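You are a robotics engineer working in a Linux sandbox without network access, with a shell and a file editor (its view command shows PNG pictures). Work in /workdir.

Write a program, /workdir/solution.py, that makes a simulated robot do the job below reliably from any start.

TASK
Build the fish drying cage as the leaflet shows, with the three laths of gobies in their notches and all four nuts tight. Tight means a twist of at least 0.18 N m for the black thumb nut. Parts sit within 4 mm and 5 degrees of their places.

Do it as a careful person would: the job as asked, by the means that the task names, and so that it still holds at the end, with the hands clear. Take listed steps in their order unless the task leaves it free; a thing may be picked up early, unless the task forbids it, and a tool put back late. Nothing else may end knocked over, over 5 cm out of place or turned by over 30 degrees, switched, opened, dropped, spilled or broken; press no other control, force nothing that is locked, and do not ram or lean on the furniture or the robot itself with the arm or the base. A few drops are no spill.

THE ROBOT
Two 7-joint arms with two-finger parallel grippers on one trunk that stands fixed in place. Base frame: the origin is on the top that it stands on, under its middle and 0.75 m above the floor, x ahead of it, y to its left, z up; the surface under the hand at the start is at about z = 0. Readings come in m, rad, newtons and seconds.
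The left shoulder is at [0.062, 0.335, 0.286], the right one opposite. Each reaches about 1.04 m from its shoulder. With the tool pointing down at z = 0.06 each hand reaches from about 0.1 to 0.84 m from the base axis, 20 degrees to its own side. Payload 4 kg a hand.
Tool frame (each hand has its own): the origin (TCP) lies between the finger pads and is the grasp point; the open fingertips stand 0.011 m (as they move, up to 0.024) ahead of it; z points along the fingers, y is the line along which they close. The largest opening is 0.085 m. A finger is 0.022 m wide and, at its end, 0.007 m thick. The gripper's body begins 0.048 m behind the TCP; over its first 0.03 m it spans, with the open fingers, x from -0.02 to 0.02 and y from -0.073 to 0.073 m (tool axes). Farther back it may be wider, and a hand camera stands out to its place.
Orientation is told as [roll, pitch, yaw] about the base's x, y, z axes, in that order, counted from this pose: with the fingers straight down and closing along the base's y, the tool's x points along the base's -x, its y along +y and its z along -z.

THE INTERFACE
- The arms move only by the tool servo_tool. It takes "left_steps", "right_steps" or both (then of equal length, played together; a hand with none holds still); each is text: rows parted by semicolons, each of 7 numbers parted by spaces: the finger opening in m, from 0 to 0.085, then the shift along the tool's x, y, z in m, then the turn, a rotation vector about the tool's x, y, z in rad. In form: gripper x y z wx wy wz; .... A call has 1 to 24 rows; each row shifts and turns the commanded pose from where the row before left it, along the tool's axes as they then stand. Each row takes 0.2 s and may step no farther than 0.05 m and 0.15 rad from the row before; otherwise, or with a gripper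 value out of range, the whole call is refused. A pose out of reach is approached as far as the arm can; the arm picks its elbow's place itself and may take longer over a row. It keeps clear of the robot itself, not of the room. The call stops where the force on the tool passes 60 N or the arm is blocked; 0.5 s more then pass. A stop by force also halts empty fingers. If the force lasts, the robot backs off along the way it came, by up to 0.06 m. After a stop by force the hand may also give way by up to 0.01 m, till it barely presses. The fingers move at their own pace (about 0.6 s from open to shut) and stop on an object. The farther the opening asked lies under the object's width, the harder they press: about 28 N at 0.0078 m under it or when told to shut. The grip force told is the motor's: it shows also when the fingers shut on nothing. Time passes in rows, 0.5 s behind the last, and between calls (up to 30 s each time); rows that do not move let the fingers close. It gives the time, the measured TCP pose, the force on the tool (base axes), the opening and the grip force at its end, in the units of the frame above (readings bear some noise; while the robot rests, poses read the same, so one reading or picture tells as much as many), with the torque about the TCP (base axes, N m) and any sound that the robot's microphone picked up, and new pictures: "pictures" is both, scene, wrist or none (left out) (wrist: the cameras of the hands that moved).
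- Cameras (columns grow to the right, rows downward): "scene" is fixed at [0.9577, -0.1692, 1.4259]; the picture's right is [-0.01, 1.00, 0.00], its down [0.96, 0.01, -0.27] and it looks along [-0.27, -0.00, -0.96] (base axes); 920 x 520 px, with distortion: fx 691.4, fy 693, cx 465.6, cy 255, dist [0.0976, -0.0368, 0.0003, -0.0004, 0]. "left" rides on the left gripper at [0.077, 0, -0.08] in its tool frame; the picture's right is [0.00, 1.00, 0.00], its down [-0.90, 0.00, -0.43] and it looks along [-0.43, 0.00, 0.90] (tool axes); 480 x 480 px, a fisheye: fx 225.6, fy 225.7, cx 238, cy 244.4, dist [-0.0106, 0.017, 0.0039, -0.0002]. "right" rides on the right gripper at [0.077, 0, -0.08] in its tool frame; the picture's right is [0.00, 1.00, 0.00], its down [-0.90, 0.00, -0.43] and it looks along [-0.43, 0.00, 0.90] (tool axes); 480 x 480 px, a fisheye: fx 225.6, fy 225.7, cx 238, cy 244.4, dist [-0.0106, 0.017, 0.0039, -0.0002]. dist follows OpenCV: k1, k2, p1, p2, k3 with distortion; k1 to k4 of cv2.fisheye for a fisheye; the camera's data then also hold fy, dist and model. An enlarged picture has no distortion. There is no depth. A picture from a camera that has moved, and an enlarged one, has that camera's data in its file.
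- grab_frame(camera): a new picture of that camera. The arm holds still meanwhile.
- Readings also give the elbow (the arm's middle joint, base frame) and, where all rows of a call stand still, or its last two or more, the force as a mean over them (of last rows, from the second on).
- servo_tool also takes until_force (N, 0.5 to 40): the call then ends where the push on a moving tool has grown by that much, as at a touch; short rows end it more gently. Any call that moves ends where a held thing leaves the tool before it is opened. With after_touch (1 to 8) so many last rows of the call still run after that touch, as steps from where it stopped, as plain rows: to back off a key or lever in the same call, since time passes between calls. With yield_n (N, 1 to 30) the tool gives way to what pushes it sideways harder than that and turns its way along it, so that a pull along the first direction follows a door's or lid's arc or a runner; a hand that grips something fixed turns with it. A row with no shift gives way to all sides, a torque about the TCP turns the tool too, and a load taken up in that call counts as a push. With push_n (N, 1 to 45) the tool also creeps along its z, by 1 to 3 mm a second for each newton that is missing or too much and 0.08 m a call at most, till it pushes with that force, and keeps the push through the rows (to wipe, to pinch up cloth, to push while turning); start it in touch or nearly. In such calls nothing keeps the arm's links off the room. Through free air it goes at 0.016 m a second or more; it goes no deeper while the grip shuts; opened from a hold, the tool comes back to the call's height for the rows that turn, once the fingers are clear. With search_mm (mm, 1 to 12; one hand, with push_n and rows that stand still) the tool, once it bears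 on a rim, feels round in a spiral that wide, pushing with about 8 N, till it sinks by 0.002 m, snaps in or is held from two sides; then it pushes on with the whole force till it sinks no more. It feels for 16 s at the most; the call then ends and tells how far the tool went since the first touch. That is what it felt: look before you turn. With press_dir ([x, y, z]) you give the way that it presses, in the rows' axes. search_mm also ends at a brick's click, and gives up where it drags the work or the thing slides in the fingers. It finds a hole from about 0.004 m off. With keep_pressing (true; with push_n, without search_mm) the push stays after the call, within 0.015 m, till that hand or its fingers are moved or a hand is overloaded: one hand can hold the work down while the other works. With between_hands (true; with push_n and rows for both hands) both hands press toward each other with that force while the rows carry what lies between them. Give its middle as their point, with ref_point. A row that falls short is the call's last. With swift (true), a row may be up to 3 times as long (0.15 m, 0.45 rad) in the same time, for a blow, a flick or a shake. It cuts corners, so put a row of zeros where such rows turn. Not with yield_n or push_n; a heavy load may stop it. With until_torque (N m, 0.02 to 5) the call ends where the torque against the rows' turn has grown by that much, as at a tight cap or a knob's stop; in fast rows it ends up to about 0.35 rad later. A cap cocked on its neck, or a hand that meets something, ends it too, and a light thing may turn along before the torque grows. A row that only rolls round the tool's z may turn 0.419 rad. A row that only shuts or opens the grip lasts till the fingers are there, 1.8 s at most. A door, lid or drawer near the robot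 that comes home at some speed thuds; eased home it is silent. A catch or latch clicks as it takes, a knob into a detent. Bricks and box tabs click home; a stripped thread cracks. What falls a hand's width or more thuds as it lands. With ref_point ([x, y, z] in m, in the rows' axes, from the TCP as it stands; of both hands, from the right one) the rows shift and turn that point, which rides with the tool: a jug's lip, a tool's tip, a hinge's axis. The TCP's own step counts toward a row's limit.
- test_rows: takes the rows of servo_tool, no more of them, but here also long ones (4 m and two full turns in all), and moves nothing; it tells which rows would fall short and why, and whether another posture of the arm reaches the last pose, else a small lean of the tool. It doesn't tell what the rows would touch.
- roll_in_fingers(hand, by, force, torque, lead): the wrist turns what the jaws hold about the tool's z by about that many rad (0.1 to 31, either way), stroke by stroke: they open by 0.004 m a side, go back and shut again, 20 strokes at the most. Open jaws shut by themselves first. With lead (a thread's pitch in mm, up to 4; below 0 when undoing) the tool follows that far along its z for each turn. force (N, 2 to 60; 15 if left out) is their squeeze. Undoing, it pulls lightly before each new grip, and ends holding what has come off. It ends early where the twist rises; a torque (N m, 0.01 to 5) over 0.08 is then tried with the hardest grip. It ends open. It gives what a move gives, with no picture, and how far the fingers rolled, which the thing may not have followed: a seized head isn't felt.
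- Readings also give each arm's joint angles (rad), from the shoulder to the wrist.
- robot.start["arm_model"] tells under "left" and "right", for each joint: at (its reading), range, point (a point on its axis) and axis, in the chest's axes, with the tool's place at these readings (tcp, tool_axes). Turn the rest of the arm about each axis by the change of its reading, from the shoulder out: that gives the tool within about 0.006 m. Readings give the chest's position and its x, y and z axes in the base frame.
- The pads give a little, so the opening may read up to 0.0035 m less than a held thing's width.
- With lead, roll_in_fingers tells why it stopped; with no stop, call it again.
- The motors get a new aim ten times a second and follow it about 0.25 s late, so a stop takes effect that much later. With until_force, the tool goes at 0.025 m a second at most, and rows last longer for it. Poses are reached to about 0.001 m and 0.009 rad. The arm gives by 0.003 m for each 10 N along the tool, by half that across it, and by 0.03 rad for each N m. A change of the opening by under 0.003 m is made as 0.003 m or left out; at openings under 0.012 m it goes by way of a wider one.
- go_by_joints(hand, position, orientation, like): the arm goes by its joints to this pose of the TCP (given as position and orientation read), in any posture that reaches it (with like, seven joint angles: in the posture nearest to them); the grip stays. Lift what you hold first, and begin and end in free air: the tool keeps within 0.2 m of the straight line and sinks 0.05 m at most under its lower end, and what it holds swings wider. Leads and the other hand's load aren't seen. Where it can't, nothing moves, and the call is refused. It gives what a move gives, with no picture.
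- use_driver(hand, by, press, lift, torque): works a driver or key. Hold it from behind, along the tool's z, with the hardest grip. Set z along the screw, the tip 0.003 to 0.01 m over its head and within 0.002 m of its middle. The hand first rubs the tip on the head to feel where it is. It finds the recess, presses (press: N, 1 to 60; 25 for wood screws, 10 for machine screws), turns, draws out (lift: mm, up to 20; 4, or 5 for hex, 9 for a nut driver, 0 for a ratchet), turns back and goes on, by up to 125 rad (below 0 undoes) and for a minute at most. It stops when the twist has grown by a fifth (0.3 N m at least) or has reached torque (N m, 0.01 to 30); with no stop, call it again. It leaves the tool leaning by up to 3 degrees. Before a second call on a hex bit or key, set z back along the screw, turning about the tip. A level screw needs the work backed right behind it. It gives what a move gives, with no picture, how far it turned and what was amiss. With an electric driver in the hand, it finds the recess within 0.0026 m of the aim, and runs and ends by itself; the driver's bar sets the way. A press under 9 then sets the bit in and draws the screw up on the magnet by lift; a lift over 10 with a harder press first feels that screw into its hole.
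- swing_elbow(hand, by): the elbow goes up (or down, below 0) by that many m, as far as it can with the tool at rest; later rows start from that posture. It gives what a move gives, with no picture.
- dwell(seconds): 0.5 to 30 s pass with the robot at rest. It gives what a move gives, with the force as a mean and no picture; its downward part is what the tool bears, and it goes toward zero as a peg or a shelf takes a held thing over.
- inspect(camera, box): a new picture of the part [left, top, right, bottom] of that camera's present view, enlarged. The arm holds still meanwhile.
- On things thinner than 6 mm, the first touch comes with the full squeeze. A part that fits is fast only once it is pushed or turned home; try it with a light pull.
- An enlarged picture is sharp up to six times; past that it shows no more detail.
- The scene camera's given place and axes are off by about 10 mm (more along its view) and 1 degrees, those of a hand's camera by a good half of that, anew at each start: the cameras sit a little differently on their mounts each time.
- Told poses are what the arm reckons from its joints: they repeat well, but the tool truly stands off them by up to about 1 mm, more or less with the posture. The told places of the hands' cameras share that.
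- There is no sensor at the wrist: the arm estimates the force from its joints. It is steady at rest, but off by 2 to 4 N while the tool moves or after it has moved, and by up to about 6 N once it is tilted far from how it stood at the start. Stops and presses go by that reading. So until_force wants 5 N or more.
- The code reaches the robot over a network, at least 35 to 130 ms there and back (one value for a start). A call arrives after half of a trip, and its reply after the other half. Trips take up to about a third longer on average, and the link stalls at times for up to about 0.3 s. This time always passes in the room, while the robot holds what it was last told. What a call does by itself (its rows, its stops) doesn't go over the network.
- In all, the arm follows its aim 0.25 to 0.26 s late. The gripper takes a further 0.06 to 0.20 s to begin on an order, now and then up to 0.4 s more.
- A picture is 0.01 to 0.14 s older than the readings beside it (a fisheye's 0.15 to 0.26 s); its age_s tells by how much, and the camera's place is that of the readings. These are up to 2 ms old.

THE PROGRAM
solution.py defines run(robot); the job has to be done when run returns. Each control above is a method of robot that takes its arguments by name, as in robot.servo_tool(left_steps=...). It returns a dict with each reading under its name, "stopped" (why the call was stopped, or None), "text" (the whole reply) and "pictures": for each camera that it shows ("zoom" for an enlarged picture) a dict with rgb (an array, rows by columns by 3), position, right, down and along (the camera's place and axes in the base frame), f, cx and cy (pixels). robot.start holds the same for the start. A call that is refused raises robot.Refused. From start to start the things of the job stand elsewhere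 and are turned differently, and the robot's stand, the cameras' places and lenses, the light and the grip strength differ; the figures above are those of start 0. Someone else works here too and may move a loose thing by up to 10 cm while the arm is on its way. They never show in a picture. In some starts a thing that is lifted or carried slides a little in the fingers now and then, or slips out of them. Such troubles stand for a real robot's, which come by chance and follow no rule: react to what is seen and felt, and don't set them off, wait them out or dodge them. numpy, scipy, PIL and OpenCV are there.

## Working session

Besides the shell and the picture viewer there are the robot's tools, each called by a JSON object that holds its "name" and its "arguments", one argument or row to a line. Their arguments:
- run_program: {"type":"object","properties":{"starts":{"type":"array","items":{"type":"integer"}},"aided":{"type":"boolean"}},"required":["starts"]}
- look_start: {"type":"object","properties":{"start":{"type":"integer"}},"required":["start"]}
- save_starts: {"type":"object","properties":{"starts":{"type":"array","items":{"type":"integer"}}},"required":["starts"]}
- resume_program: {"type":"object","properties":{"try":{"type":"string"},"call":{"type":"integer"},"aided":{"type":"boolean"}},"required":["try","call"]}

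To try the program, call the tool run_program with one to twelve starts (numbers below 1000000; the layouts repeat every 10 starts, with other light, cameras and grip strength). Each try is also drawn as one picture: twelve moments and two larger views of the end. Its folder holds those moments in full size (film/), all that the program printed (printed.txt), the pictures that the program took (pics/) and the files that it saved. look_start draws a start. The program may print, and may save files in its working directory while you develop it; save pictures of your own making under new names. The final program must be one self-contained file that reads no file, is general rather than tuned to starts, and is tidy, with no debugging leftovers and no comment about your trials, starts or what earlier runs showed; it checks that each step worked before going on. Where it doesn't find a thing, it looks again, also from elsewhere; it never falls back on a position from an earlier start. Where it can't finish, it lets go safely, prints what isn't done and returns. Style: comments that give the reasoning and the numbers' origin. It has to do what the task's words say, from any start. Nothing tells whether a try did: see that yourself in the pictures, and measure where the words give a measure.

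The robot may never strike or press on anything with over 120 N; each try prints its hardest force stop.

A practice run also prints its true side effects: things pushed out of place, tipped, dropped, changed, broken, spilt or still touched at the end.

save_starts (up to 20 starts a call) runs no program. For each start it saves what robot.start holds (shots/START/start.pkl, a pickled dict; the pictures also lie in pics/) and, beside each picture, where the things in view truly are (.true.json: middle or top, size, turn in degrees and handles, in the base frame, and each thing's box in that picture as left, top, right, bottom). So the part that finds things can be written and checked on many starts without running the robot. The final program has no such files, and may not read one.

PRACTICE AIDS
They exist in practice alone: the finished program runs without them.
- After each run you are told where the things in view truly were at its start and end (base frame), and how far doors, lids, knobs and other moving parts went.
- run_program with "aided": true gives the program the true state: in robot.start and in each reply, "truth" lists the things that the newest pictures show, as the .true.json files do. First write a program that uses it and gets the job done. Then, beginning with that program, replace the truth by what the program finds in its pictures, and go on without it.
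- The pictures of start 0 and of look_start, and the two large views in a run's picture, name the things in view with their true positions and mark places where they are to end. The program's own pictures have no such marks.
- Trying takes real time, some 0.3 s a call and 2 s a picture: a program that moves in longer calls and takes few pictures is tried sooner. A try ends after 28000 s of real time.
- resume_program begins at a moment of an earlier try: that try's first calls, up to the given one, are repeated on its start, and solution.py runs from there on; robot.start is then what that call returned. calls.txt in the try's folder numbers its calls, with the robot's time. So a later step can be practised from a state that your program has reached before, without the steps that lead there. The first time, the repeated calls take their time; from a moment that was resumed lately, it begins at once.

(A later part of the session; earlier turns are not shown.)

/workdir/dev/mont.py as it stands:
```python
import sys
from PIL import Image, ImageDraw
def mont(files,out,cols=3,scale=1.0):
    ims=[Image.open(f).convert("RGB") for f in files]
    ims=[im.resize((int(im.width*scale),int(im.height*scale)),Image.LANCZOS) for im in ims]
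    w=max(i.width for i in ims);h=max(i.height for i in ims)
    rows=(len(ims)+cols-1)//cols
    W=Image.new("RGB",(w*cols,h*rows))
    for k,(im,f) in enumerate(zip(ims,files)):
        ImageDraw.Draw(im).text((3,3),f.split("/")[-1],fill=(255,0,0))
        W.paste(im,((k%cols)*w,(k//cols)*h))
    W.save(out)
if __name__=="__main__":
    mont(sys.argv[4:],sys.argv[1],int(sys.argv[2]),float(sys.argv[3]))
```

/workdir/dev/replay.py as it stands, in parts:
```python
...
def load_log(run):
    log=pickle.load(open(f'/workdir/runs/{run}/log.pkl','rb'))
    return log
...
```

```bash
cd /workdir && ls runs/014_start26 | head -30; grep -v "^      " runs/014_start26/notes.txt | cut -c1-210
```

```text
calls.txt
film
film.png
log.pkl
notes.txt
pics
printed.txt
solution.py
state0020.pkl
state0052.pkl
state0112.pkl
state0144.pkl
state0177.pkl
state0209.pkl
state0242.pkl
state0268.pkl
state0294.pkl
state0322.pkl
state0347.pkl
state0378.pkl
state0409.pkl
state0439.pkl
v0025_pick.jpg
v0033_held.jpg
v0038_hover.jpg
v0044_peck.jpg
v0052_placed.jpg
v0057_pick.jpg
v0065_held.jpg
v0070_hover.jpg
base [472.7  25.2  27.7] 90.1
roof [459.1 310.8   8.1] 90.2
long panel [ 419.7 -265.1    7.8] 90.1
long panel [ 495.3 -264.6    7.6] 90.1
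lath [629.7 311.  114.8] 90.0
lath [675.2 310.8 114.2] 90.1
lath [584.4 310.3 115.3] 90.1
short panel [ 645.1 -244.6    8.2] 90.1
short panel [ 570.3 -244.8    8. ] 90.0
post [608.1 130.7   7.8] -180.0
post [608.2 -79.5   8.1] 90.1
post [608.2  -9.3   7.9] 179.8
post [608.1  60.4   7.9] 89.9
nut [669.9 130.6   7.4] -0.0
nut [670.  -79.6   7.6] -0.0
nut [670.   -9.5   7.4] 0.0
nut [669.9  60.7   7.3] 0.0
left [-1.4  3.   0.4  8.6  7.  -8. ]
right [-3.3  1.7  3.9  6.5  9.9 -0.5]
== state 20 t 34.9
#25 pick post left share 0.98 moved [ 1.1  0.6  1.2  1.7 -1.7  1.5] [607.  130.1   9. ]
   off [-0.4 -0.6 -0.   1.1 -1.2  2.3] [0.  0.  1.2]
   opening 24.0 37.5 [ 0.2 -0.4  1.3] [22. 10. -3.]
#33    held share 1.00 [ 0.2  0.  -0.1  0.   0.   0. ] -> [ 0.9  0.   0.  -6.4 -0.3  1.1]
   hold 1.00 1.00 [-0.2 -0.   0.2 -0.2  0.2 -0.2]
#38 hover share 1.00 pads [ 0.9  0.   0.  -6.4 -0.3  1.1] -> [ 0.9  0.   0.  -6.4 -0.3  1.1] seat [ 2.5  0.3  0.  -0.  -0.   9.6] [-0.2 -0.4  0.2]
   miss [-2.1 -1.4  0.7 -1.6 -0.1 -8.9]
   miss [-0.2  0.3  0.4 -1.4 -0.6 -0.1]
   hold 1.00 1.00 [-0.2 -0.   0.2  0.4  0.4 -0.1]
#44    peck None share 1.00 slid [0. 0. 0. 0. 0. 0.] at [-1.   0.2 -7.9 -0.9  2.8 -0.5] [ 0.6 -0.3  1.9] [30. -3. 15.]
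   down None [3.3 0.1 2.3]
   call 46 servo_tool STOP stopped in row 7 (left hand): touch | t: 89.0
   home stopped in row 7 (left hand): the force on the tool changed by as much as was asked; the commanded pose now lies on the row's line, as far along as the tool got [-1.5  0.4  1.2  1.3  0.5 -1.3] [4.2 0.2 
#52    placed share 0.97 [-1.  -0.6  1.1  0.1 -1.7  0.6]
== state 52 t 92.8
#57 pick post right share 0.97 moved [-0.4  1.4 -0.4  1.2  0.5  2.3] [606.8 -80.    7.6]
   off [-1.5 -0.5  0.8 -1.3 -2.9  2.4] [0.1 1.7 0. ]
   opening 24.0 37.8 [0.1 1.6 0.3] [-19.   9.  14.]
#65    held share 0.98 [ 0.9  0.  -0.7  0.   2.2  0. ] -> [ 1.5  0.2 -0.8 -2.5  2.5  0.4]
   hold 0.99 1.00 [ 0.2 -0.  -0.2 -0.4 -1.4  0.1]
#70 hover share 0.99 pads [ 1.5  0.2 -0.8 -2.5  2.5  0.4] -> [ 1.5  0.2 -0.8 -2.5  2.5  0.4] seat [  0.1   1.9   0.    0.   -0.  -12.6] [ 0.1  0.3 -0.1]
   miss [ 0.1 -0.1 -0.9  1.8 -1.9 12.5]
   miss [-0.  -0.  -1.   2.  -2.   3.7]
   call 73 servo_tool STOP stopped in row 7 (right hand): touch | t: 117.6
   hold 0.99 1.00 [ 0.2 -0.  -0.2 -0.2 -1.3  0.3]
#76    peck stopped in row 7 (right hand): the force on the tool changed by as much as was asked; the commanded pose now lies on the row's line, as far along as the tool got share 0.99 slid [0. 0. 0. 0. 0. 0.] 
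   miss [ 0.3 -2.1 -0.   1.9 -2.1  3.3]
   miss [ 0.8 -0.3 -0.2  1.7 -2.   3.8]
   miss [-0.9 -0.7  0.3  1.9 -1.8  3.6]
   miss [ 0.5  0.5 -0.3  2.1 -2.3  3.8]
   call 85 servo_tool STOP stopped in row 8 (right hand): touch | t: 125.7
   hold 1.00 1.00 [ 0.1 -0.  -0.2 -0.1 -1.1  0.1]
#88    peck stopped in row 8 (right hand): the force on the tool changed by as much as was asked; the commanded pose now lies on the row's line, as far along as the tool got share 1.00 slid [0. 0. 0. 0. 0. 0.] 
   miss [ 0.   1.3 -0.   2.  -2.1  3.7]
   miss [-0.3  0.5 -0.3  2.3 -1.6  3.8]
   call 93 servo_tool STOP stopped in row 8 (right hand): touch | t: 131.3
   hold 1.00 1.00 [ 0.1 -0.  -0.2  0.  -1.2  0.3]
#96    peck stopped in row 8 (right hand): the force on the tool changed by as much as was asked; the commanded pose now lies on the row's line, as far along as the tool got share 1.00 slid [0. 0. 0. 0. 0. 0.] 
   miss [-0.4 -0.3 -0.2 -2.9 -0.2  9.1]
   miss [-0.2 -0.2 -0.7 -2.8  0.2  0.5]
   hold 1.00 1.00 [ 0.1 -0.  -0.2  0.2 -1.2  0.2]
#104    peck None share 1.00 slid [0. 0. 0. 0. 0. 0.] at [ 0.4 -0.7 -8.6 -4.5 -0.1  0.5] [ 0.2  0.8 -1.8] [-12.  15.   9.]
   down None [ 1.7  2.1 -0.2]
   home None [-0.3 -1.3 -0.1 -3.4  0.3 -0.3] [0.8 1.4 4. ]
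#112    placed share 0.98 [-0.3 -0.8  0.4  2.5  0.1  2. ]
== state 112 t 150.9
#117 pick post left share 0.99 moved [-0.7  1.   0.5  2.   1.5  5.8] [607.2  59.8   8.3]
   off [-0.9 -0.1  1.4  5.   0.4  2.1] [ 0.  -0.7  1.6]
   opening 24.0 37.9 [-0.2 -0.8  1.6] [23.  6. 14.]
#125    held share 1.00 [ 0.2  0.  -1.2  0.  -1.6  0. ] -> [ 0.6  0.1 -1.3 -4.8 -0.8  1. ]
   hold 0.95 0.94 [ 0.2 -0.  -0.2  0.2 -1.1 -0.3]
#130 hover share 0.95 pads [ 0.6  0.1 -1.3 -4.8 -0.8  1. ] -> [ 0.6  0.1 -1.3 -4.8 -0.8  1. ] seat [ 1.7  0.6  0.   0.  -0.   4.9] [ 0.  -1.1  0.2]
   miss [-3.4  0.3 -2.7  6.7  1.7 -0. ]
   miss [ 0.5 -0.5  0.7 -4.7 -3.4 -0. ]
   hold 0.94 0.93 [ 0.2  0.  -0.2  0.2 -1.4  0. ]
#136    peck None share 0.94 slid [0. 0. 0. 0. 0. 0.] at [ 0.7 -0.4 -8.  -4.5 -3.4 -0.1] [ 0.  -0.8  0.9] [31. -9. 11.]
   down None [-0.2 -0.5  1.1]
   call 138 servo_tool STOP stopped in row 7 (left hand): touch | t: 187.1
   home stopped in row 7 (left hand): the force on the tool changed by as much as was asked; the commanded pose now lies on the row's line, as far along as the tool got [ 1.  -1.   0.7 -6.  -3.1 -1. ] [0.3 0.4 
#144    placed share 0.95 [ 1.1  0.9  0.8  8.1 -0.7  1.5]
== state 144 t 190.7
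#148 pick post left share 0.99 moved [ 1.  -0.1  0.8  4.  -2.4  5. ] [607.2  -9.2   8.7]
   off [-0.1 -0.1  0.2 -1.9 -3.1  2.1] [ 0.   0.1 -0.2]
   opening 24.0 38.1 [0.4 0.  0.2] [22.  3.  8.]
#156    held share 0.98 [-0.7  0.  -0.1  0.   2.   0. ] -> [ 0.2  0.1 -0.1  5.2  2.3  0. ]
   hold 1.00 1.00 [-0.1  0.   0.1  0.1 -0.7 -0.3]
#161 hover share 1.00 pads [ 0.2  0.1 -0.1  5.2  2.3  0. ] -> [ 0.2  0.1 -0.1  5.2  2.3  0. ] seat [ 0.5  0.1 -0.1  0.   0.   1.1] [-0.8 -0.3  0.7]
   miss [-1.7 -0.3  0.4 -5.8  5.  -5.7]
   miss [ 0.7  0.9  0.3  7.8 -8.9  3. ]
   miss [-0.3 -0.4  0.3 -2.4  3.5  2.6]
   hold 0.99 0.99 [-0.1  0.   0.1 -0.8 -0.6 -0.4]
#169    peck None share 0.99 slid [0. 0. 0. 0. 0. 0.] at [-0.6 -0.5 -8.1 -1.6  3.4  2.6] [0.9 0.  0.5] [21.  7.  8.]
   down None [ 1.2 -0.5  0.5]
   call 171 servo_tool STOP stopped in row 7 (left hand): touch | t: 222.9
   home stopped in row 7 (left hand): the force on the tool changed by as much as was asked; the commanded pose now lies on the row's line, as far along as the tool got [0.1 0.5 0.9 1.1 1.4 1.3] [1.6 0.5 1.2]
#177    placed share 0.98 [-0.2 -0.3  0.7  0.  -0.5  4. ]
== state 177 t 226.5
#182 pick short panel right share 1.00 moved [-0.2  0.9  0.3  1.3 -0.5 -4.3] [ 644.2 -244.8    8.5]
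   off [ 0.2  1.5 -0.2  6.7  0.7 -1. ] [-0.6 -0.3 -0.9]
   opening 6.0 35.5 [-2.3  0.5 -0.8] [0. 2. 6.]
#190    held share 0.92 [-0.1  0.   0.6  0.   3.7  0. ] -> [-0.4  0.1  0.6  5.8  2.8 -0.9]
   hold 0.86 0.97 [-0.2 -0.  -0.1 -5.   4.4 -0.6]
   SLID
#195 hover share 0.97 pads [-0.4  0.1  0.6  5.8  2.8 -0.9] -> [-0.6  0.1  0.5  0.8  7.2 -1.4] seat [-2.  -0.4  0.  -0.  -0.1 -4. ] [-1.5  1.  -1. ]
   miss [ 3.3  0.3  1.  -2.  -2.2  6.7]
   miss [ 0.1  0.3  0.6 -1.7 -2.3 -1.9]
   hold 0.96 0.95 [ 0.3 -0.   0.  -0.1  0.4 -0.6]
#201    peck None share 0.96 slid [0. 0. 0. 0. 0. 0.] at [ 0.3  0.4 -7.6 -2.  -2.3 -1.9] [-1.3  0.8 -1.1] [-21.   0.  14.]
   down None [-0.8  1.4 -0.9]
   call 203 servo_tool STOP stopped in row 6 (right hand): touch | t: 261.7
   home stopped in row 6 (right hand): the force on the tool changed by as much as was asked; the commanded pose now lies on the row's line, as far along as the tool got [ 0.8 -0.2  0.9 -3.1 -3.9 -3.9] [-0.2  1
#209    placed share 0.97 [ 0.7 -0.2 -0.3  1.6 -0.7 -3.9]
== state 209 t 265.4
#213 pick short panel right share 0.95 moved [-0.1  0.7  0.1  1.7 -1.2 -0.7] [ 569.6 -244.9    8.2]
   off [-0.   0.1 -0.1  2.9 -1.4 -0.2] [-1.5  0.8  1.1]
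   opening 6.0 36.3 [-1.6  0.7  1.2] [-11.  -8.  24.]
#221    held share 0.98 [0.1 0.  0.3 0.  2.8 0. ] -> [-0.   0.1  0.3 -0.3  2.  -1.2]
   hold 0.98 0.98 [ 0.2 -0.1 -1.  -0.2 -1.5 -0.4]
#226 hover share 0.98 pads [-0.   0.1  0.3 -0.3  2.  -1.2] -> [-0.   0.1  0.3 -0.3  2.  -1.2] seat [-0.6 -0.  -0.1  0.  -0.  -0.3] [-0.2  1.3 -0.7]
   miss [-0.1  0.6 -0.2  0.   1.3 -2. ]
   miss [ 0.9 -0.6 -0.1  0.1  1.1 -1.4]
   miss [-0.2 -0.5 -0.3  0.   1.1 -1.4]
   hold 0.96 0.98 [ 0.3 -0.2 -1.8 -1.2 -5.9  1. ]
#234    peck None share 0.96 slid [0. 0. 0. 0. 0. 0.] at [ 0.1 -0.5 -8.6 -1.4 -4.  -1. ] [ 0.9 -0.1 -1.4] [-4. 13. 25.]
   down None [ 0.3  1.1 -0.4]
   home None [ 0.8 -0.4  0.2 -2.2 -2.7 -2.4] [ 0.7 -0.3  2.9]
#242    placed share 0.99 [ 0.4  0.4 -0.1  2.   0.1  1.4]
== state 242 t 301.7
#245 pick long panel right share 0.91 moved [ 0.3  1.8 -0.2 88.1 -1.7 -1.6] [ 417.9 -264.9    7.7]
   off [ 0.1  0.   0.3 -5.1  1.7  1.7] [-1.   1.1 -0.2]
   opening 6.0 36.5 [-0.4  0.2 -0.1] [-4. -7.  6.]
#252    held share 1.00 [-0.   0.   0.4  0.  -3.   0. ] -> [-0.1 -0.1  0.3 -1.5 -2.7  0.8]
   hold 0.97 0.98 [-0.1 -0.1 -0.6  1.1 -1.   0.2]
#256 hover share 0.97 pads [-0.1 -0.1  0.3 -1.5 -2.7  0.8] -> [-0.1 -0.1  0.3 -1.5 -2.7  0.8] seat [ 0.  -2.1 -0.1  0.  -0.   0.3] [-1.5  0.9 -0.3]
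   miss [-0.4  2.5 -0.6  4.2 -0.7 -1. ]
   miss [ 0.3 -0.4 -0.7  4.6 -0.5 -0.8]
   hold 0.95 0.96 [-0.1  0.  -0.5  1.7 -1.4 -0.1]
#261    peck None share 0.95 slid [0. 0. 0. 0. 0. 0.] at [-0.2 -0.7 -9.1  5.  -0.5 -0.9] [-1.9  0.5 -0.7] [-18.  -4.  23.]
   down None [-1.   0.1 -1. ]
   home None [ 0.2 -1.1 -0.3  2.8 -2.4 -1. ] [-1.2  1.3  2.4]
#268    placed share 1.00 [ 0.1 -0.   0.2  8.  -1.6  5.8]
== state 268 t 334.4
#271 pick long panel right share 0.93 moved [-0.2  2.3  0.2 90.5 -1.6 -0.3] [ 493.  -264.8    7.9]
   off [-0.7  0.3  0.7  0.4 -0.5 -0.2] [ 0.5  1.4 -0.5]
   opening 6.0 36.1 [ 0.5  1.4 -0.2] [-13.  29.  15.]
#278    held share 0.99 [ 0.7  0.  -0.4  0.   1.8  0. ] -> [ 0.5 -0.1 -0.5 -0.2  2.   1.1]
   hold 0.99 0.99 [-0.1 -0.  -0.4 -0.4  0.1 -0.1]
#282 hover share 0.99 pads [ 0.5 -0.1 -0.5 -0.2  2.   1.1] -> [ 0.5 -0.1 -0.5 -0.2  2.   1.1] seat [-0.7  0.   0.  -0.  -0.  -3.6] [-0.8  0.5 -0.5]
   miss [ 0.2 -0.3 -0.9  2.3  1.2  5.8]
   miss [ 0.4 -0.3 -1.   2.1  1.4 -2.9]
   hold 0.99 0.99 [-0.1 -0.  -0.4  0.   0.5 -0.3]
#287    peck None share 0.99 slid [0. 0. 0. 0. 0. 0.] at [ 0.2 -0.3 -9.1  2.3  1.5 -2.5] [-0.3  1.1 -0.5] [-26.  37.   0.]
   down None [-1.5  1.5 -0.2]
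   home None [ 0.1 -0.3 -0.1  2.1 -0.1 -2.5] [-1.  -0.1  3.7]
#294    placed share 1.00 [ 0.4 -0.3  0.4  5.4 -2.  -2. ]
== state 294 t 366.0
#298 pick lath left share 0.97 moved [ 0.  -0.6  0.1 -0.8  0.2 -5.7] [585.  310.4 115.4]
   off [ -0.8   0.8  -0.2  -5.2   0.3 -11.3] [-0.9 -0.4  1.9]
   opening 8.0 37.9 [-0.7  0.2  1.9] [ 12. -13.  11.]
#305    held share 0.99 [ 0.1  0.   0.1  0.  -2.1  0. ] -> [ 0.7 -0.2  0.1  0.7 -2.1  1.2]
   hold 0.99 0.99 [0.  0.1 0.2 0.3 0.5 0.3]
#309 hover share 0.99 pads [ 0.7 -0.2  0.1  0.7 -2.1  1.2] -> [ 0.7 -0.2  0.1  0.7 -2.1  1.2] seat [ 0.5 -0.3  0.1  0.  -0.   0.8] [-0.2  0.3 -0.6]
   miss [-2.   0.6  1.5  2.7 -1.4  0.7]
   miss [ 0.1 -0.3  0.3  2.7 -1.2  9.1]
   miss [ 0.1 -0.3 -0.   2.4 -1.4  0.5]
   hold 0.99 0.99 [-0.   0.1  0.2  0.2  0.8  0.4]
#316    peck None share 0.99 slid [0. 0. 0. 0. 0. 0.] at [ 0.1 -1.  -7.6  2.5 -1.8  0.1] [-0.2 -1.4  1.5] [36. -9. 13.]
   down None [-0.2 -1.4  1.5]
   home None [-1.5 -0.   0.7  4.2 -0.3  0.3] [-1.  -0.1  5.6]
#322    placed share 1.00 [-2.1 -0.5 -0.3 -0.2  0.4  1.3]
== state 322 t 400.8
#325 pick lath left share 0.98 moved [-0.5 -0.3  0.1 -0.2  0.3 -4.1] [629.9 310.4 114.9]
   off [ -1.1   1.1  -0.   -5.1   2.8 -11.2] [-0.5 -0.2  0.6]
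   opening 8.0 37.2 [-0.5 -0.2  1. ] [ 19. -12.  11.]
#332    held share 0.99 [ 0.5  0.   0.1  0.  -2.1  0. ] -> [ 1.1 -0.2  0.1  0.7 -2.1  0.7]
   hold 1.00 0.99 [-0.   0.1 -0.   0.2  1.3  0.8]
#336 hover share 1.00 pads [ 1.1 -0.2  0.1  0.7 -2.1  0.7] -> [ 1.1 -0.2  0.1  0.7 -2.1  0.7] seat [ 0.1  0.1  0.3 -0.   0.   1. ] [ 0.2 -2.2  1.1]
   miss [-1.1  0.3  0.6  5.3 -3.7  3.4]
   miss [-0.4 -0.1  0.4 -2.9 -0.9  3.7]
   hold 0.99 1.00 [-0.   0.1 -0.1  0.1  2.   0.8]
#341    peck None share 0.99 slid [0. 0. 0. 0. 0. 0.] at [-0.3 -0.1 -7.3 -3.1 -0.9  3.6] [-0.7 -0.2  0. ] [ 16. -19.   7.]
   down None [-0.7 -0.2  0. ]
   call 342 servo_tool STOP stopped in row 7 (left hand): touch | t: 426.3
   home stopped in row 7 (left hand): the force on the tool changed by as much as was asked; the commanded pose now lies on the row's line, as far along as the tool got [-1.3  0.5 -0.  -2.8  1.6  3. ] [-1.3 -0.
#347    placed share 0.99 [-1.8 -0.1  0.1  0.  -0.1  2.6]
== state 347 t 430.1
#350 pick lath left share 1.00 moved [-0.4  0.1  0.3 -0.5  0.4 -3.6] [675.1 310.4 114.4]
   off [-1.2  1.6 -0.  -5.3 -2.4  1. ] [-1.  -0.2  0.6]
   opening 8.0 37.5 [-0.7  0.2  0.7] [ 21. -13.   6.]
#357    held share 0.99 [0.5 0.  0.1 0.  0.6 0. ] -> [ 1.2 -0.2  0.1  0.7  0.7  2.2]
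   hold 1.00 1.00 [-0.   0.1 -0.4  0.5  3.9  0.3]
#361 hover share 1.00 pads [ 1.2 -0.2  0.1  0.7  0.7  2.2] -> [ 1.2 -0.2  0.1  0.7  0.7  2.2] seat [-0.4  0.1  0.2  0.   0.   3.3] [ 0.4 -0.5  0.9]
   miss [ 1.6 -1.3 -0.4 -6.  -6.3 -5. ]
   miss [ 0.3  0.7 -0.1  6.7  4.   9.7]
   miss [-0.1 -0.1 -0.1 -1.2  6.3  1.2]
   miss [ 0.2 -0.2 -0.  -5.5 -6.4  1.1]
   hold 1.00 1.00 [-0.   0.1 -0.4 -0.1  2.9  0.5]
#372    peck None share 1.00 slid [0. 0. 0. 0. 0. 0.] at [ 0.6  0.4 -8.2  7.5 -0.6  1.1] [-0.8 -0.5  3.4] [36.  0.  8.]
   down None [-0.8 -0.5  3.4]
   call 373 servo_tool STOP stopped in row 7 (left hand): touch | t: 459.3
   home stopped in row 7 (left hand): the force on the tool changed by as much as was asked; the commanded pose now lies on the row's line, as far along as the tool got [-0.1  1.1  3.8  8.2 -0.6  1.2] [-1.  -1.
#378    placed share 0.97 [-0.9  0.3  0.  -0.2 -0.1  3.3]
== state 378 t 462.9
#382 pick roof left share 0.96 moved [ 0.1 -0.9  0.6  5.7 -3.  -3.2] [460.1 310.9   8.7]
   off [-0.8 -0.9 -0.8  0.9 -2.4 -1.2] [-0.3 -0.3  1.4]
   opening 16.0 37.9 [-0.3 -0.7  0.3] [ 62. -28.   5.]
#390    held share 0.97 [0.1 0.  1.  0.  3.  0. ] -> [ 0.9 -0.   0.7 -0.4  5.5 -2.1]
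   hold 0.98 0.96 [-0.  -0.1 -0.2 -1.4 -0.5  0.4]
#395 hover share 0.98 pads [ 0.9 -0.   0.7 -0.4  5.5 -2.1] -> [ 0.9 -0.   0.7 -0.4  5.5 -2.1] seat [0. 0. 0. 0. 0. 0.] [ 0.2 -0.6 -2.1]
   miss [ 1.2  1.  -0.2 -6.6 -2.  -0.5]
   miss [-0.2  0.  -0.6  2.4 -4.7 -0.7]
   hold 0.97 0.96 [-0.  -0.1 -0.2 -1.4 -1.   0.4]
#401    peck None share 0.97 slid [0. 0. 0. 0. 0. 0.] at [ 0.7 -0.1 -8.5  2.5 -4.6 -0.7] [-0.6 -1.3 -1. ] [ 29. -14.   6.]
   down None [-0.7 -1.2 -0.6]
   call 403 servo_tool STOP stopped in row 6 (left hand): touch | t: 488.8
   home stopped in row 6 (left hand): the force on the tool changed by as much as was asked; the commanded pose now lies on the row's line, as far along as the tool got [  0.1  -0.6   4.7  11.7 -10.6  -3.4] [-0
#409    placed share 0.73 [ 0.9  0.7  3.2  7.2 -2.7  2.8]
== state 409 t 492.4
#413 pick nut right share 0.85 moved [-1.  -0.8  0.5 -0.   0.2 -0. ] [669.  -10.3   7.9]
   off [-2.  -1.   2.6  1.  -0.2 -3.1] [-0.5  1.2 -0.2]
   opening 27.2 38.0 [-0.4  1.   0. ] [-19.  17.   4.]
#420    held share 0.84 [ 1.8  0.  -2.5  0.   1.8  0. ] -> [ 1.8  0.2 -2.5  0.2  1.8 -0. ]
   hold 0.90 0.91 [ 0.  -0.1 -0.9  0.1 34.8 -0. ]
#424 hover share 0.90 pads [ 1.8  0.2 -2.5  0.2  1.8 -0. ] -> [ 1.8  0.2 -2.5  0.2  1.8 -0. ] seat [ 0.4 -0.2  0.   0.   0.  -1.2] [-0.6  0.2  0.7]
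   miss [-2.2  0.6 -2.3  1.2  0.5  4.8]
   miss [-0.1 -1.  -0.6  1.3  0.3  4.7]
   miss [ 0.2  0.  -0.5  1.1  0.3  4.9]
   miss [ 0.3 -0.2 -0.5  1.2  0.6 -3.6]
   hold 0.86 0.83 [-0.8 -0.1  0.8  0.3 35.2 -0. ]
#433    peck None share 0.86 slid [0. 0. 0. 0. 0. 0.] at [-0.1 -0.1 -8.9 -0.8 -1.2 -4.1] [-0.4 -0.9  0.3] [-1.  7.  0.]
   call 434 roll_in_fingers STOP None | t: 530.8 / fingers rolled: 2.496 / strokes: 2
   roll [538.1 -72.3 201.1] [-1.1  1.3 -0.5]
#439    placed share 0.70 [ 0.3  3.   1.  -0.6 -0.  -0. ]
== state 439 t 534.4
Traceback (most recent call last):
  File "solution.py", line 1217, in run
    try: fn(L)
  File "solution.py", line 1252, in <lambda>
    run=_wrap(lambda robot: Job(robot).build())
  File "solution.py", line 1175, in build
    raise Trouble(f"no hand can bring a {seats[0].kind} to its place")
<run_path>.Trouble: no hand can bring a nut to its place
```

```bash
cd /workdir && cat > dev/truth.py <<'EOF'
import sys; sys.path.insert(0,'/workdir/dev')
from replay import *
run=sys.argv[1]; log=load_log(run)
for i in map(int,sys.argv[2:]):
    j=i if i>=0 else len(log)+i
    while "truth" not in log[j][2] or not log[j][2]["truth"]: j-=1
    t=log[j][2]["truth"]
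    print("#",j,log[j][0])
    print(str(t)[:2500])
EOF
python3 dev/truth.py 014_start26 375; cat runs/014_start26/printed.txt | tail -5 | cut -c1-600; ls runs/014_start26/v03[6-9]* runs/014_start26/v04*
```

```text
# 375 servo_tool
[{'name': 'grooved post', 'centre': [0.537, -0.075, 0.096], 'size': [0.024, 0.024, 0.135], 'yaw': 90.0, 'tilt': 0, 'foot_top_z': [0.028, 0.163]}, {'name': 'grooved post', 'centre': [0.407, 0.125, 0.096], 'size': [0.024, 0.024, 0.135], 'yaw': -90.0, 'tilt': 0, 'foot_top_z': [0.028, 0.163]}, {'name': 'grooved post', 'centre': [0.408, -0.075, 0.096], 'size': [0.024, 0.024, 0.135], 'yaw': -4.0, 'tilt': 0, 'foot_top_z': [0.028, 0.163]}, {'name': 'grooved post', 'centre': [0.538, 0.125, 0.096], 'size': [0.024, 0.024, 0.135], 'yaw': -177.0, 'tilt': 0, 'foot_top_z': [0.028, 0.163]}, {'name': 'long gauze panel', 'centre': [0.408, 0.025, 0.095], 'size': [0.186, 0.006, 0.133], 'yaw': 90.0, 'tilt': 0, 'foot_top_z': [0.028, 0.161]}, {'name': 'long gauze panel', 'centre': [0.538, 0.025, 0.095], 'size': [0.186, 0.006, 0.133], 'yaw': 90.0, 'tilt': 0, 'foot_top_z': [0.028, 0.161]}, {'name': 'short gauze panel', 'centre': [0.472, 0.125, 0.095], 'size': [0.116, 0.006, 0.133], 'yaw': 0.0, 'tilt': 0, 'foot_top_z': [0.028, 0.161]}, {'name': 'short gauze panel', 'centre': [0.473, -0.075, 0.095], 'size': [0.116, 0.006, 0.133], 'yaw': 0.0, 'tilt': 0, 'foot_top_z': [0.028, 0.161]}, {'name': 'lath of gobies', 'centre': [0.47, 0.079, 0.112], 'size': [0.025, 0.148, 0.106], 'yaw': -90.0, 'tilt': 4, 'foot_top_z': [0.054, 0.17]}, {'name': 'lath of gobies', 'centre': [0.474, 0.025, 0.107], 'size': [0.025, 0.148, 0.106], 'yaw': -90.0, 'tilt': 0, 'foot_top_z': [0.054, 0.16]}, {'name': 'lath of gobies', 'centre': [0.474, -0.03, 0.107], 'size': [0.025, 0.148, 0.106], 'yaw': -90.0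, 'tilt': 0, 'foot_top_z': [0.054, 0.16]}, {'name': 'cage roof', 'centre': [0.46, 0.31, 0.025], 'size': [0.244, 0.174, 0.033], 'yaw': 90.0, 'tilt': 0, 'foot_top_z': [0.008, 0.041]}, {'name': 'black thumb nut', 'centre': [0.67, -0.08, 0.016], 'size': [0.028, 0.028, 0.016], 'yaw': 90.0, 'tilt': 0, 'foot_top_z': [0.008, 0.024]}, {'name': 'black thumb nut', 'centre': [0.67, -0.01, 0.016], 'size': [0.028, 0.028, 0.016], 'yaw': 90.0, 'tilt': 0, 'foot_top_z': [0.008, 0.024]}, {'name': 'black thumb nut', 'centre': [0.67, 0.06, 0.016], 'size': [0.028, 0.028, 0.016], 'yaw': 90.0, 'tilt': 0, 'foot_top_z': [0.008, 0.024]}, {'name': 'black thumb nut', 'centre': [0.67, 0.13, 0.016], 'size': [0.028, 0.028, 0.016], 'yaw': 90.0, 'tilt': 0, 'foot_top_z': [0.008, 0.024]}]
<run_path>.Trouble: no hand can bring a nut to its place
real s 867 cpu 59 {'servo_tool': 489, 'go_by_joints': 9, 'grab_frame': 125, 'inspect': 94, 'roll_in_fingers': 11} calls 440
runs/014_start26/v0361_hover.jpg
runs/014_start26/v0372_peck.jpg
runs/014_start26/v0378_placed.jpg
runs/014_start26/v0382_pick.jpg
runs/014_start26/v0390_held.jpg
runs/014_start26/v0395_hover.jpg
runs/014_start26/v0401_peck.jpg
runs/014_start26/v0409_placed.jpg
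runs/014_start26/v0413_pick.jpg
runs/014_start26/v0420_held.jpg
runs/014_start26/v0424_hover.jpg
runs/014_start26/v0433_peck.jpg
runs/014_start26/v0439_placed.jpg
```

View /workdir/runs/014_start26/v0409_placed.jpg

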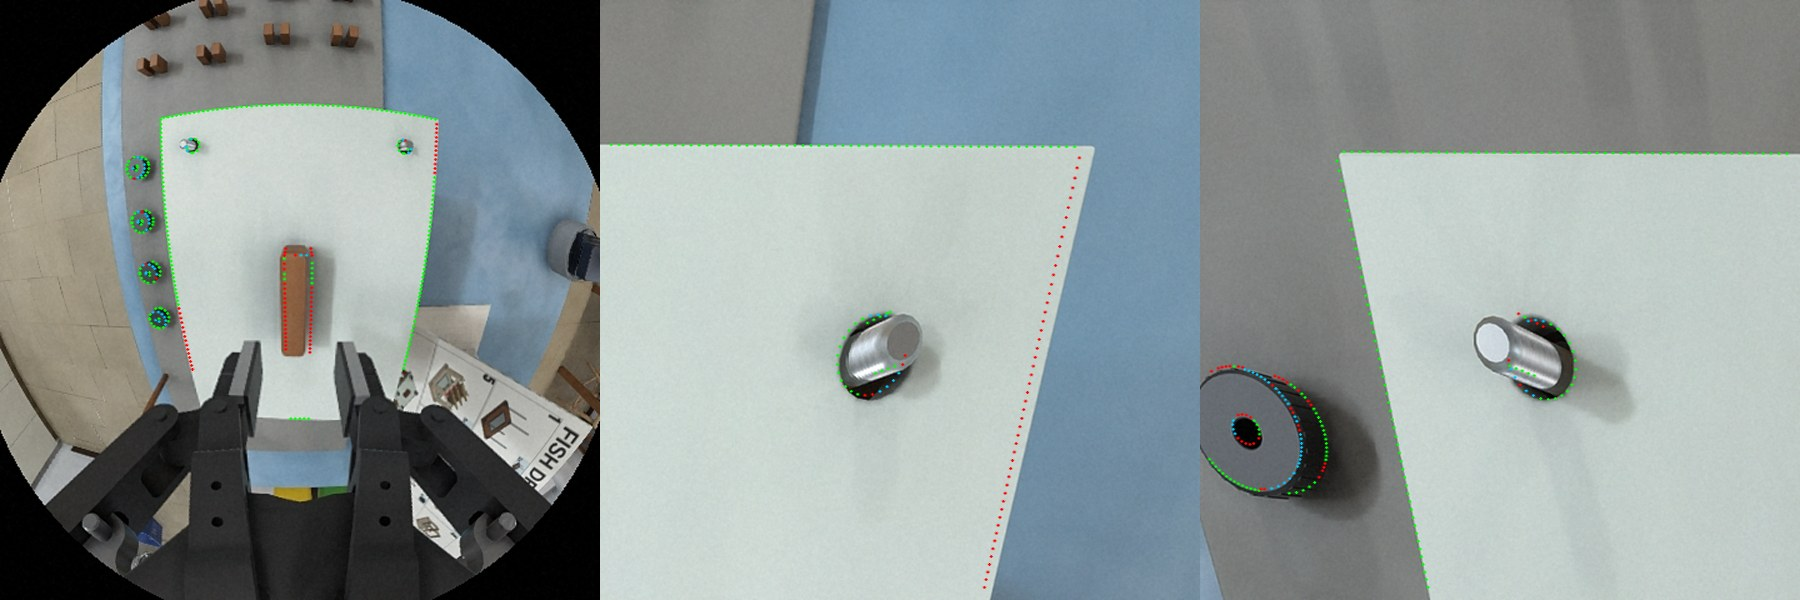

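```bash
cd /workdir && python3 dev/mont.py /tmp/a.jpg 1 0.9 runs/014_start26/v0361_hover.jpg runs/014_start26/v0372_peck.jpg runs/014_start26/v0378_placed.jpg
```

```text
(no output)
```

View /tmp/a.jpg

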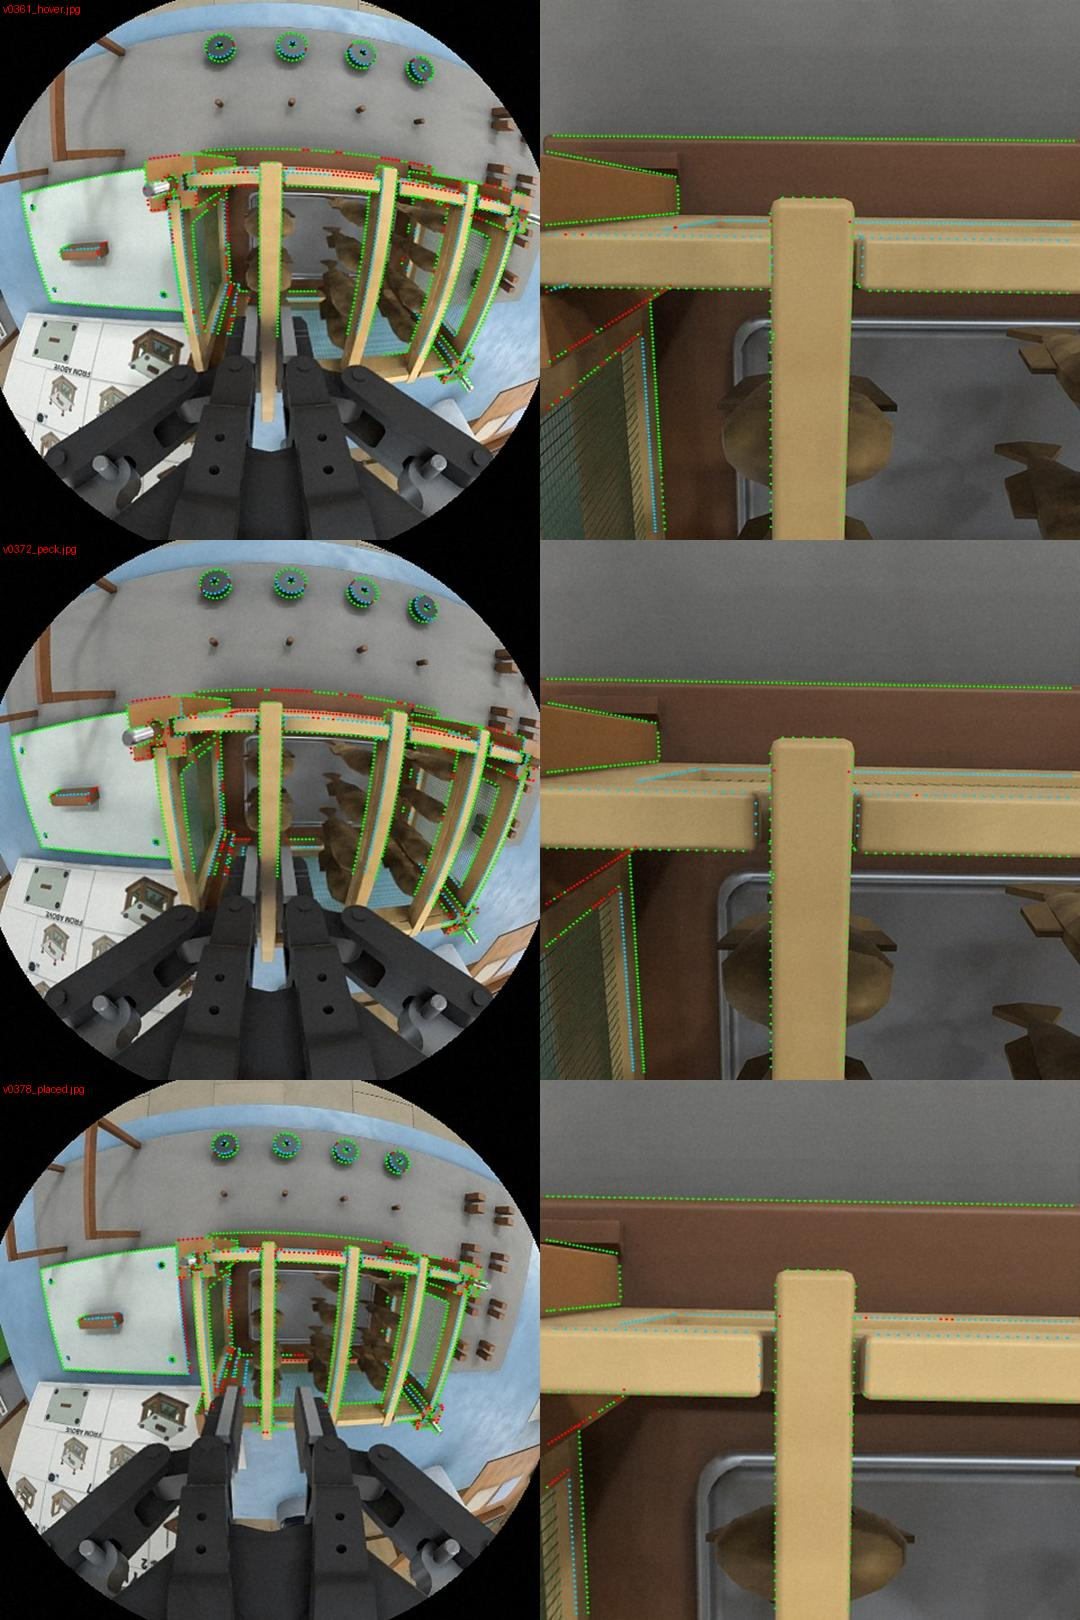

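```bash
cd /workdir && for s in 25 30; do echo "=== $s"; grep -v "^      " runs/014_start$s/notes.txt | grep -v "miss\|hold " | cut -c1-170 | tail -22 | head -14; done; for r in 010_start1 014_start24 014_start28; do echo "=== $r"; grep -v "^      " runs/$r/notes.txt | grep -B5 "left the tool" | cut -c1-260 | head -8; done
```

```text
=== 25
#449    held share 0.82 [-0.6  0.   0.7  0.  -2.5  0. ] -> [-0.9  0.1  0.8  0.  -2.5  0. ]
#453 hover share 0.87 pads [-0.9  0.1  0.8  0.  -2.5  0. ] -> [-0.9  0.1  0.8  0.  -2.5  0. ] seat [-0.9  0.1  0.1 -0.   0.  -4. ] [0.2 0.7 0.4]
#458    peck None share 0.87 slid [0. 0. 0. 0. 0. 0.] at [-0.8  0.4 -7.3 -1.2  1.   3.7] [-2.1 -2.6 -0.5] [28.  5. -6.]
   call 459 roll_in_fingers STOP None | t: 558.2 / fingers rolled: 2.496 / strokes: 2
   roll [ 409.2 -274.2  205.1] [-2.1 -1.6 -2. ]
#464    placed share 0.70 [ 2.   2.2  0.9 -0.3  0.6 -0. ]
== state 464 t 561.8
#468 pick nut right share 0.86 moved [ 0.1 -0.   0.6  0.   0.3  0. ] [ 670.6 -140.     8.4]
   off [-0.6 -0.9 -0.   7.7 -0.5 -1.7] [-1.3 -1.  -1.7]
   opening 0.0 23.1 [-1.4 -1.  -1.7] [ 30. -23.   8.]
Traceback (most recent call last):
  File "solution.py", line 1217, in run
    try: fn(L)
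  File "solution.py", line 1252, in <lambda>
=== 30
#443    held share 0.84 [0.5 0.  0.8 0.  1.6 0. ] -> [ 0.1  0.   0.8 -0.2  1.6  0. ]
#447 hover share 0.86 pads [ 0.1  0.   0.8 -0.2  1.6  0. ] -> [ 0.1  0.   0.8 -0.2  1.6  0. ] seat [-0.1  0.5  0.  -0.   0.  -3. ] [1.  0.5 1.8]
#452    peck None share 0.86 slid [0. 0. 0. 0. 0. 0.] at [ 0.3 -0.2 -7.4 -0.6 -1.6 -3.8] [ 1.7 -0.8  6.1] [-2. 29. 14.]
   call 453 roll_in_fingers STOP None | t: 563.4 / fingers rolled: 2.496 / strokes: 2
   roll [ 408.6 -274.8  204. ] [ 1.7 -0.6  2. ]
#458    placed share 0.68 [ 2.6  1.4  0.8 -0.4  0.5 -0. ]
== state 458 t 567.0
#462 pick nut right share 0.83 moved [-0.4  0.1  0.4  0.2  0.2 -0. ] [ 670.  -140.2    8.1]
   off [-0.4  0.9  0.9 -1.5 -1.1  1. ] [ 1.  -0.2  3.1]
   opening 0.0 25.8 [0.9 0.  2.9] [-5. 11.  4.]
Traceback (most recent call last):
  File "solution.py", line 1217, in run
    try: fn(L)
  File "solution.py", line 1252, in <lambda>
=== 010_start1
   home stopped in row 6 (left hand): the force on the tool changed by as much as was asked; the commanded pose now lies on the row's line, as far along as the tool got [-1.   0.1  0.5  2.1  2.2  0.1] [ 0.1 -0.4  0.7]
#111    placed share 0.91 [-0.5 -0.6  0.5 -7.  -0.3  4.8]
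#115 pick post left share 0.98 moved [ 0.1 -1.7 -0.1  2.1 -4.6  6.2] [608.1  -7.7   6.8]
   off [ 0.8 -0.8 -0.4  8.1 -0.6 -1.1] [ 0.2 -1.1  0.7]
   opening 24.1 21.9 [-0.1 -0.8 -0.4] [ 8. -3. -6.]
   call 122 servo_tool STOP stopped in row 8 (left hand): the held thing left the tool; the commanded pose is now the measured one | t: 191.0 / left joints allow a turn about the tool's z of: [2.618, -4.014] / heard: thud / stopped in row 8 (left hand): the he
=== 014_start24
== state 294 t 366.4
#298 pick lath right share 1.00 moved [-0.8  0.2  0.   0.  -0.2 -1.6] [630.3 108.4 114.3]
   off [-0.2  0.7  0.  -1.4 -0.8 -6. ] [ 1.  -0.1  0.6]
   opening 8.0 23.8 [0.9 0.  0.7] [ 9. 48. 27.]
#305    held share 0.98 [ 0.1  0.  -0.4  0.   0.8  0. ] -> [ 0.4 -0.2 -0.4  0.   0.8  1. ]
   call 307 servo_tool STOP stopped in row 5 (right hand): the held thing left the tool; the commanded pose is now the measured one | t: 385.0 / heard: thud
--
  File "solution.py", line 1114, in put
=== 014_start28
== state 273 t 353.4
#277 pick lath left share 0.99 moved [-0.4 -0.4 -0.3 -0.2  1.  -4. ] [585.  110.  114.8]
   off [-0.6 -1.8  0.1 -3.1 -0.4 -3.7] [0.4 0.3 1. ]
   opening 7.9 43.9 [0.6 0.3 0.9] [15.  2. 23.]
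#284    held share 0.97 [0.1 0.  0.1 0.  0.6 0. ] -> [0.5 0.  0.1 0.7 0.6 0.7]
   call 286 servo_tool STOP stopped in row 12 (left hand): the held thing left the tool; the commanded pose is now the measured one | t: 373.2 / heard: thud
--
  File "solution.py", line 1114, in put
```

```bash
cd /workdir && cat > dev/truth.py <<'EOF'
import sys; sys.path.insert(0,'/workdir/dev')
from replay import *
# usage: truth.py run name first last : changes of the named things' true places
run=sys.argv[1]; log=load_log(run); name=sys.argv[2]; a,b=int(sys.argv[3]),int(sys.argv[4]); last=None
for j in range(a,min(b,len(log))):
    n,k,r=log[j]
    t=[(tuple(int(round(v*1000)) for v in x['centre']),x.get('yaw'),x.get('tilt')) for x in r.get("truth") or [] if name in x['name']]
    h=[(s[0],[int(round(v*1000)) for v in r[s+'_position']],round(r[s+'_opening']*1000)) for s in('left','right') if s+'_steps' in k or k.get('hand')==s or k.get('camera')==s] if 'left_position' in r else ''
    new=[x for x in t if last is None or x not in last]
    print(j,n[:5],r.get('t'),h,new if new else '', (r.get('stopped') or '')[:60])
    if t: last=t
EOF
python3 dev/truth.py 014_start25 nut 464 480; python3 dev/truth.py 014_start30 nut 459 480;  python3 dev/truth.py 014_start24 lath 304 310; python3 dev/truth.py 014_start28 lath 283 290;  python3 dev/truth.py 010_start1 post 119 124
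```

```text
464 inspe None  [((408, -75, 186), -9.0, 0), ((408, -275, 186), -53.0, 0), ((670, -140, 16), 90.0, 0), ((670, -70, 16), 90.0, 0)] 
465 servo 568.0 [('r', [670, -139, 105], 46)]  
466 servo 569.2 [('r', [670, -139, 84], 46)]  
467 grab_ None   
468 inspe None   
469 servo 570.3 [('r', [670, -139, 70], 46)] [((659, -169, 16), 88.0, 0)] 
470 servo 572.8 [('r', [670, -139, 35], 46)] [((634, -232, 16), 78.0, 0)] 
471 grab_ None   
472 servo 574.1 [('r', [670, -139, 35], 0)]  
473 servo 574.9 [('r', [670, -139, 35], 0)]  
459 servo 572.9 [('r', [671, -141, 105], 46)] [((539, -76, 186), -8.0, 0), ((408, -275, 186), -54.0, 0), ((670, -140, 16), 90.0, 0), ((670, -70, 16), 90.0, 0)] 
460 servo 574.1 [('r', [670, -141, 83], 46)]  
461 grab_ None   
462 inspe None   
463 servo 575.2 [('r', [670, -142, 69], 46)] [((668, -197, 16), 86.0, 0)] 
464 servo 577.8 [('r', [670, -141, 34], 46)]  
465 grab_ None   
466 servo 579.6 [('r', [670, -141, 34], 0)]  
467 servo 580.4 [('r', [670, -141, 34], 0)]  
304 grab_ None  [((675, 110, 70), 180.0, 0), ((631, 110, 70), 180.0, 0), ((474, -121, 107), -90.0, 0)] 
305 inspe None   
306 servo 383.6 [('r', [630, 104, 169], 8)] [((631, 110, 105), 180.0, 0)] 
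307 servo 385.0 [('r', [629, 104, 323], 0)] [((631, 112, 71), -180.0, 8)] stopped in row 5 (right hand): the held thing left the tool;
283 grab_ None  [((675, 110, 70), 180.0, 0), ((630, 110, 70), 180.0, 0), ((587, 110, 70), -180.0, 1)] 
284 inspe None   
285 servo 370.0 [('l', [586, 111, 169], 8)] [((587, 110, 106), -180.0, 1)] 
286 servo 373.2 [('l', [524, -15, 328], 0)] [((510, 3, 31), -57.0, 87)] stopped in row 12 (left hand): the held thing left the tool;
119 servo 186.7 [('l', [608, -9, 135], 24)] [((538, -74, 96), 91.0, 0), ((608, -10, 76), -180.0, 0), ((408, -75, 96), 0.0, 0), ((538, 126, 96), -180.0, 0)] 
120 servo 187.5 [('l', [608, -9, 135], 24)]  
121 servo 188.9 [('l', [609, -8, 170], 24)] [((609, -10, 110), 180.0, 0)] 
122 servo 191.0 [('l', [571, 17, 338], 0)] [((634, 60, 23), -178.0, 90)] stopped in row 8 (left hand): the held thing left the tool; 
```

```bash
cd /workdir && cat > dev/stat.py <<'EOF'
import sys,glob,re,collections
pat=sys.argv[1]
for d in sorted(glob.glob(f'/workdir/runs/{pat}')):
    try: L=[l for l in open(d+'/notes.txt') if not l.startswith('      ')]
    except: continue
    out=[];cur=None
    for i,l in enumerate(L):
        m=re.match(r'#(\d+) pick (.*?) (left|right)',l)
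        if m: cur=[m.group(2).replace('short panel','S').replace('long panel','L').replace('post','P').replace('lath','T').replace('roof','R').replace('nut','N')+m.group(3)[0],0,''];out.append(cur)
        if cur is None: continue
        if ' peck ' in l: cur[1]+=1
        if 'SLID' in l: cur[2]+='s'+re.sub(r' +',' ',L[i-1][L[i-1].index('['):].strip())
        if l.startswith('   home'):
            z=float(re.findall(r'\[([^\]]*)\]',l)[0].split()[2])
            if z>1.8: cur[2]+=f'H{z}'
    print(d.split('/')[-1][4:],' '.join(f"{a}{n if n!=1 else ''}{s}" for a,n,s in out))
EOF
python3 dev/stat.py '014*'
cat > dev/slide.py <<'EOF'
import sys,glob; sys.path.insert(0,'/workdir/dev')
from replay import *
from scipy.spatial.transform import Rotation as R
for d in sorted(glob.glob(f'/workdir/runs/{sys.argv[1]}')):
    run=d.split('/')[-1]; log=load_log(run); ref={}
    for j,(n,k,r) in enumerate(log):
        if 'left_position' not in r or not r.get('truth'): continue
        for h in('left','right'):
            if r[h+'_gripper_force']>10 and r[h+'_opening']>.003:
                p=np.array(r[h+'_position']); M=R.from_euler('xyz',r[h+'_orientation']).as_matrix()
                c=[t for t in r['truth'] if any(w in t['name'] for w in('post','panel','lath','roof','nut')) and 'stand' not in t['name'] and 'rack' not in t['name']]
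                if not c: continue
                if h not in ref:
                    t=min(c,key=lambda t:np.linalg.norm((np.array(t['centre'])-p)*(1,1,.2))); ref[h]=[t['name'],M.T@(np.array(t['centre'])-p),t['tilt'],0]
                else:
                    c=[t for t in c if t['name']==ref[h][0]]
                    if not c: continue
                    t=min(c,key=lambda t:np.linalg.norm(M.T@(np.array(t['centre'])-p)-ref[h][1])); e=M.T@(np.array(t['centre'])-p)-ref[h][1]
                    if 2.5e-3<np.linalg.norm(e)<.03 and not ref[h][3] and 'until_force' not in k: print(run,j,h,t['name'],np.round(e*1e3,1),'tilt',t['tilt'],'z',round(p[2],3)); ref[h][3]=1
            else: ref.pop(h,None)
EOF
python3 dev/slide.py '01[14]*'
```

```text
start20 Pr Pr Pr Pr Sr Sr Lr Lr0
start21 Pl Pr Pl Pl Sr Srs[-0.1 -0. 0.3 -5. -1.5 1.2] Lr Lr Tl Tl Tl Rl Nls[-1. 0.1 0.6 -0.1 37.3 0. ]s[-0.5 0. -0.2 0. 36.9 -0. ]
start22 Pl Pr Pl2 Pl Sr Sr Lr0
start23 Prs[ 0.1 -0.1 3. -0.3 -3.6 -1.7] Pr Pr Pr SrH4.3 Sr Lr0
start24 Pr Pr Pr Pr Sr Srs[-0.2 0.1 6.5 3.9 2.4 -0.2] Lrs[ 3.4 0.1 -0.7 -1.4 1.7 -0.1] Lr Tl Tr0
start25 Pr2 Pr Pr4 Pr Sr Sr Lr Lr Tl Tr Tr RrH1.9 Nrs[-1. 0.1 0.5 -0. 35.1 0. ]s[-0.5 -0. -0.2 -0. 35.3 0. ] Nr Nr0
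start26 Pl Pr4 Pl Pl Srs[-0.2 -0. -0.1 -5. 4.4 -0.6] Sr Lr Lr Tl Tl TlH3.8 RlH4.7 Nr
start27 PlH2.9 Pr Pl Pr Sr Srs[ 0.1 -0.2 0.2 -6. -0.6 1.5] Lr Lr Tl TlH7.7 Tl Rls[ 0. -0.1 2.3 -3.7 -2.1 1. ]H5.7 Nls[-0.1 0.1 -0.8 -0.1 34.4 0. ]
start28 Pr Pr Pr Pr Srs[ 0.1 0.1 -0.4 -3.4 -0.7 -1.2] Srs[ 0.2 0.3 4.9 -2.4 -3.5 -2.6] Lr Lr Tl0
start29 Pr Pr Pr Pr Sr Sr Lr Lr Tl Tr Tl RrH2.5 Nr Nr Nrs[-0.2 -0. -0.5 -0.1 34.7 0. ] Nr
start30 Pr Pr Pr3 Pr2 Sr Sr Lr Lr Tl Tl Tr Rr Nr Nr Nr0
start31 Pl Pr Pl Pr Srs[-0.2 0. 0.2 4.6 1.2 2.3] SrH5.1 Lr Lr0
011_start0 211 right long gauze panel [-1.5 -0.3 -2.9] tilt 0 z 0.341
011_start0 267 left lath of gobies [-0.1  0.5 -4.9] tilt 0 z 0.195
011_start2 134 left grooved post [ 0.2 -0.2 -3.3] tilt 0 z 0.32
011_start2 165 right short gauze panel [ 1.6  1.3 -2.8] tilt 0 z 0.306
011_start2 197 right short gauze panel [ 2.2  1.4 -0.9] tilt 0 z 0.303
014_start23 35 right grooved post [-0.   0.3 -3.8] tilt 0 z 0.32
014_start23 162 right short gauze panel [-0.2 -0.9 -5.2] tilt 0 z 0.306
014_start24 190 right short gauze panel [-0.9  0.  -6.4] tilt 0 z 0.303
014_start27 363 left cage roof [-0.1 -0.6 -3. ] tilt 0 z 0.078
014_start28 199 right short gauze panel [-0.   0.  -5.8] tilt 0 z 0.306
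```

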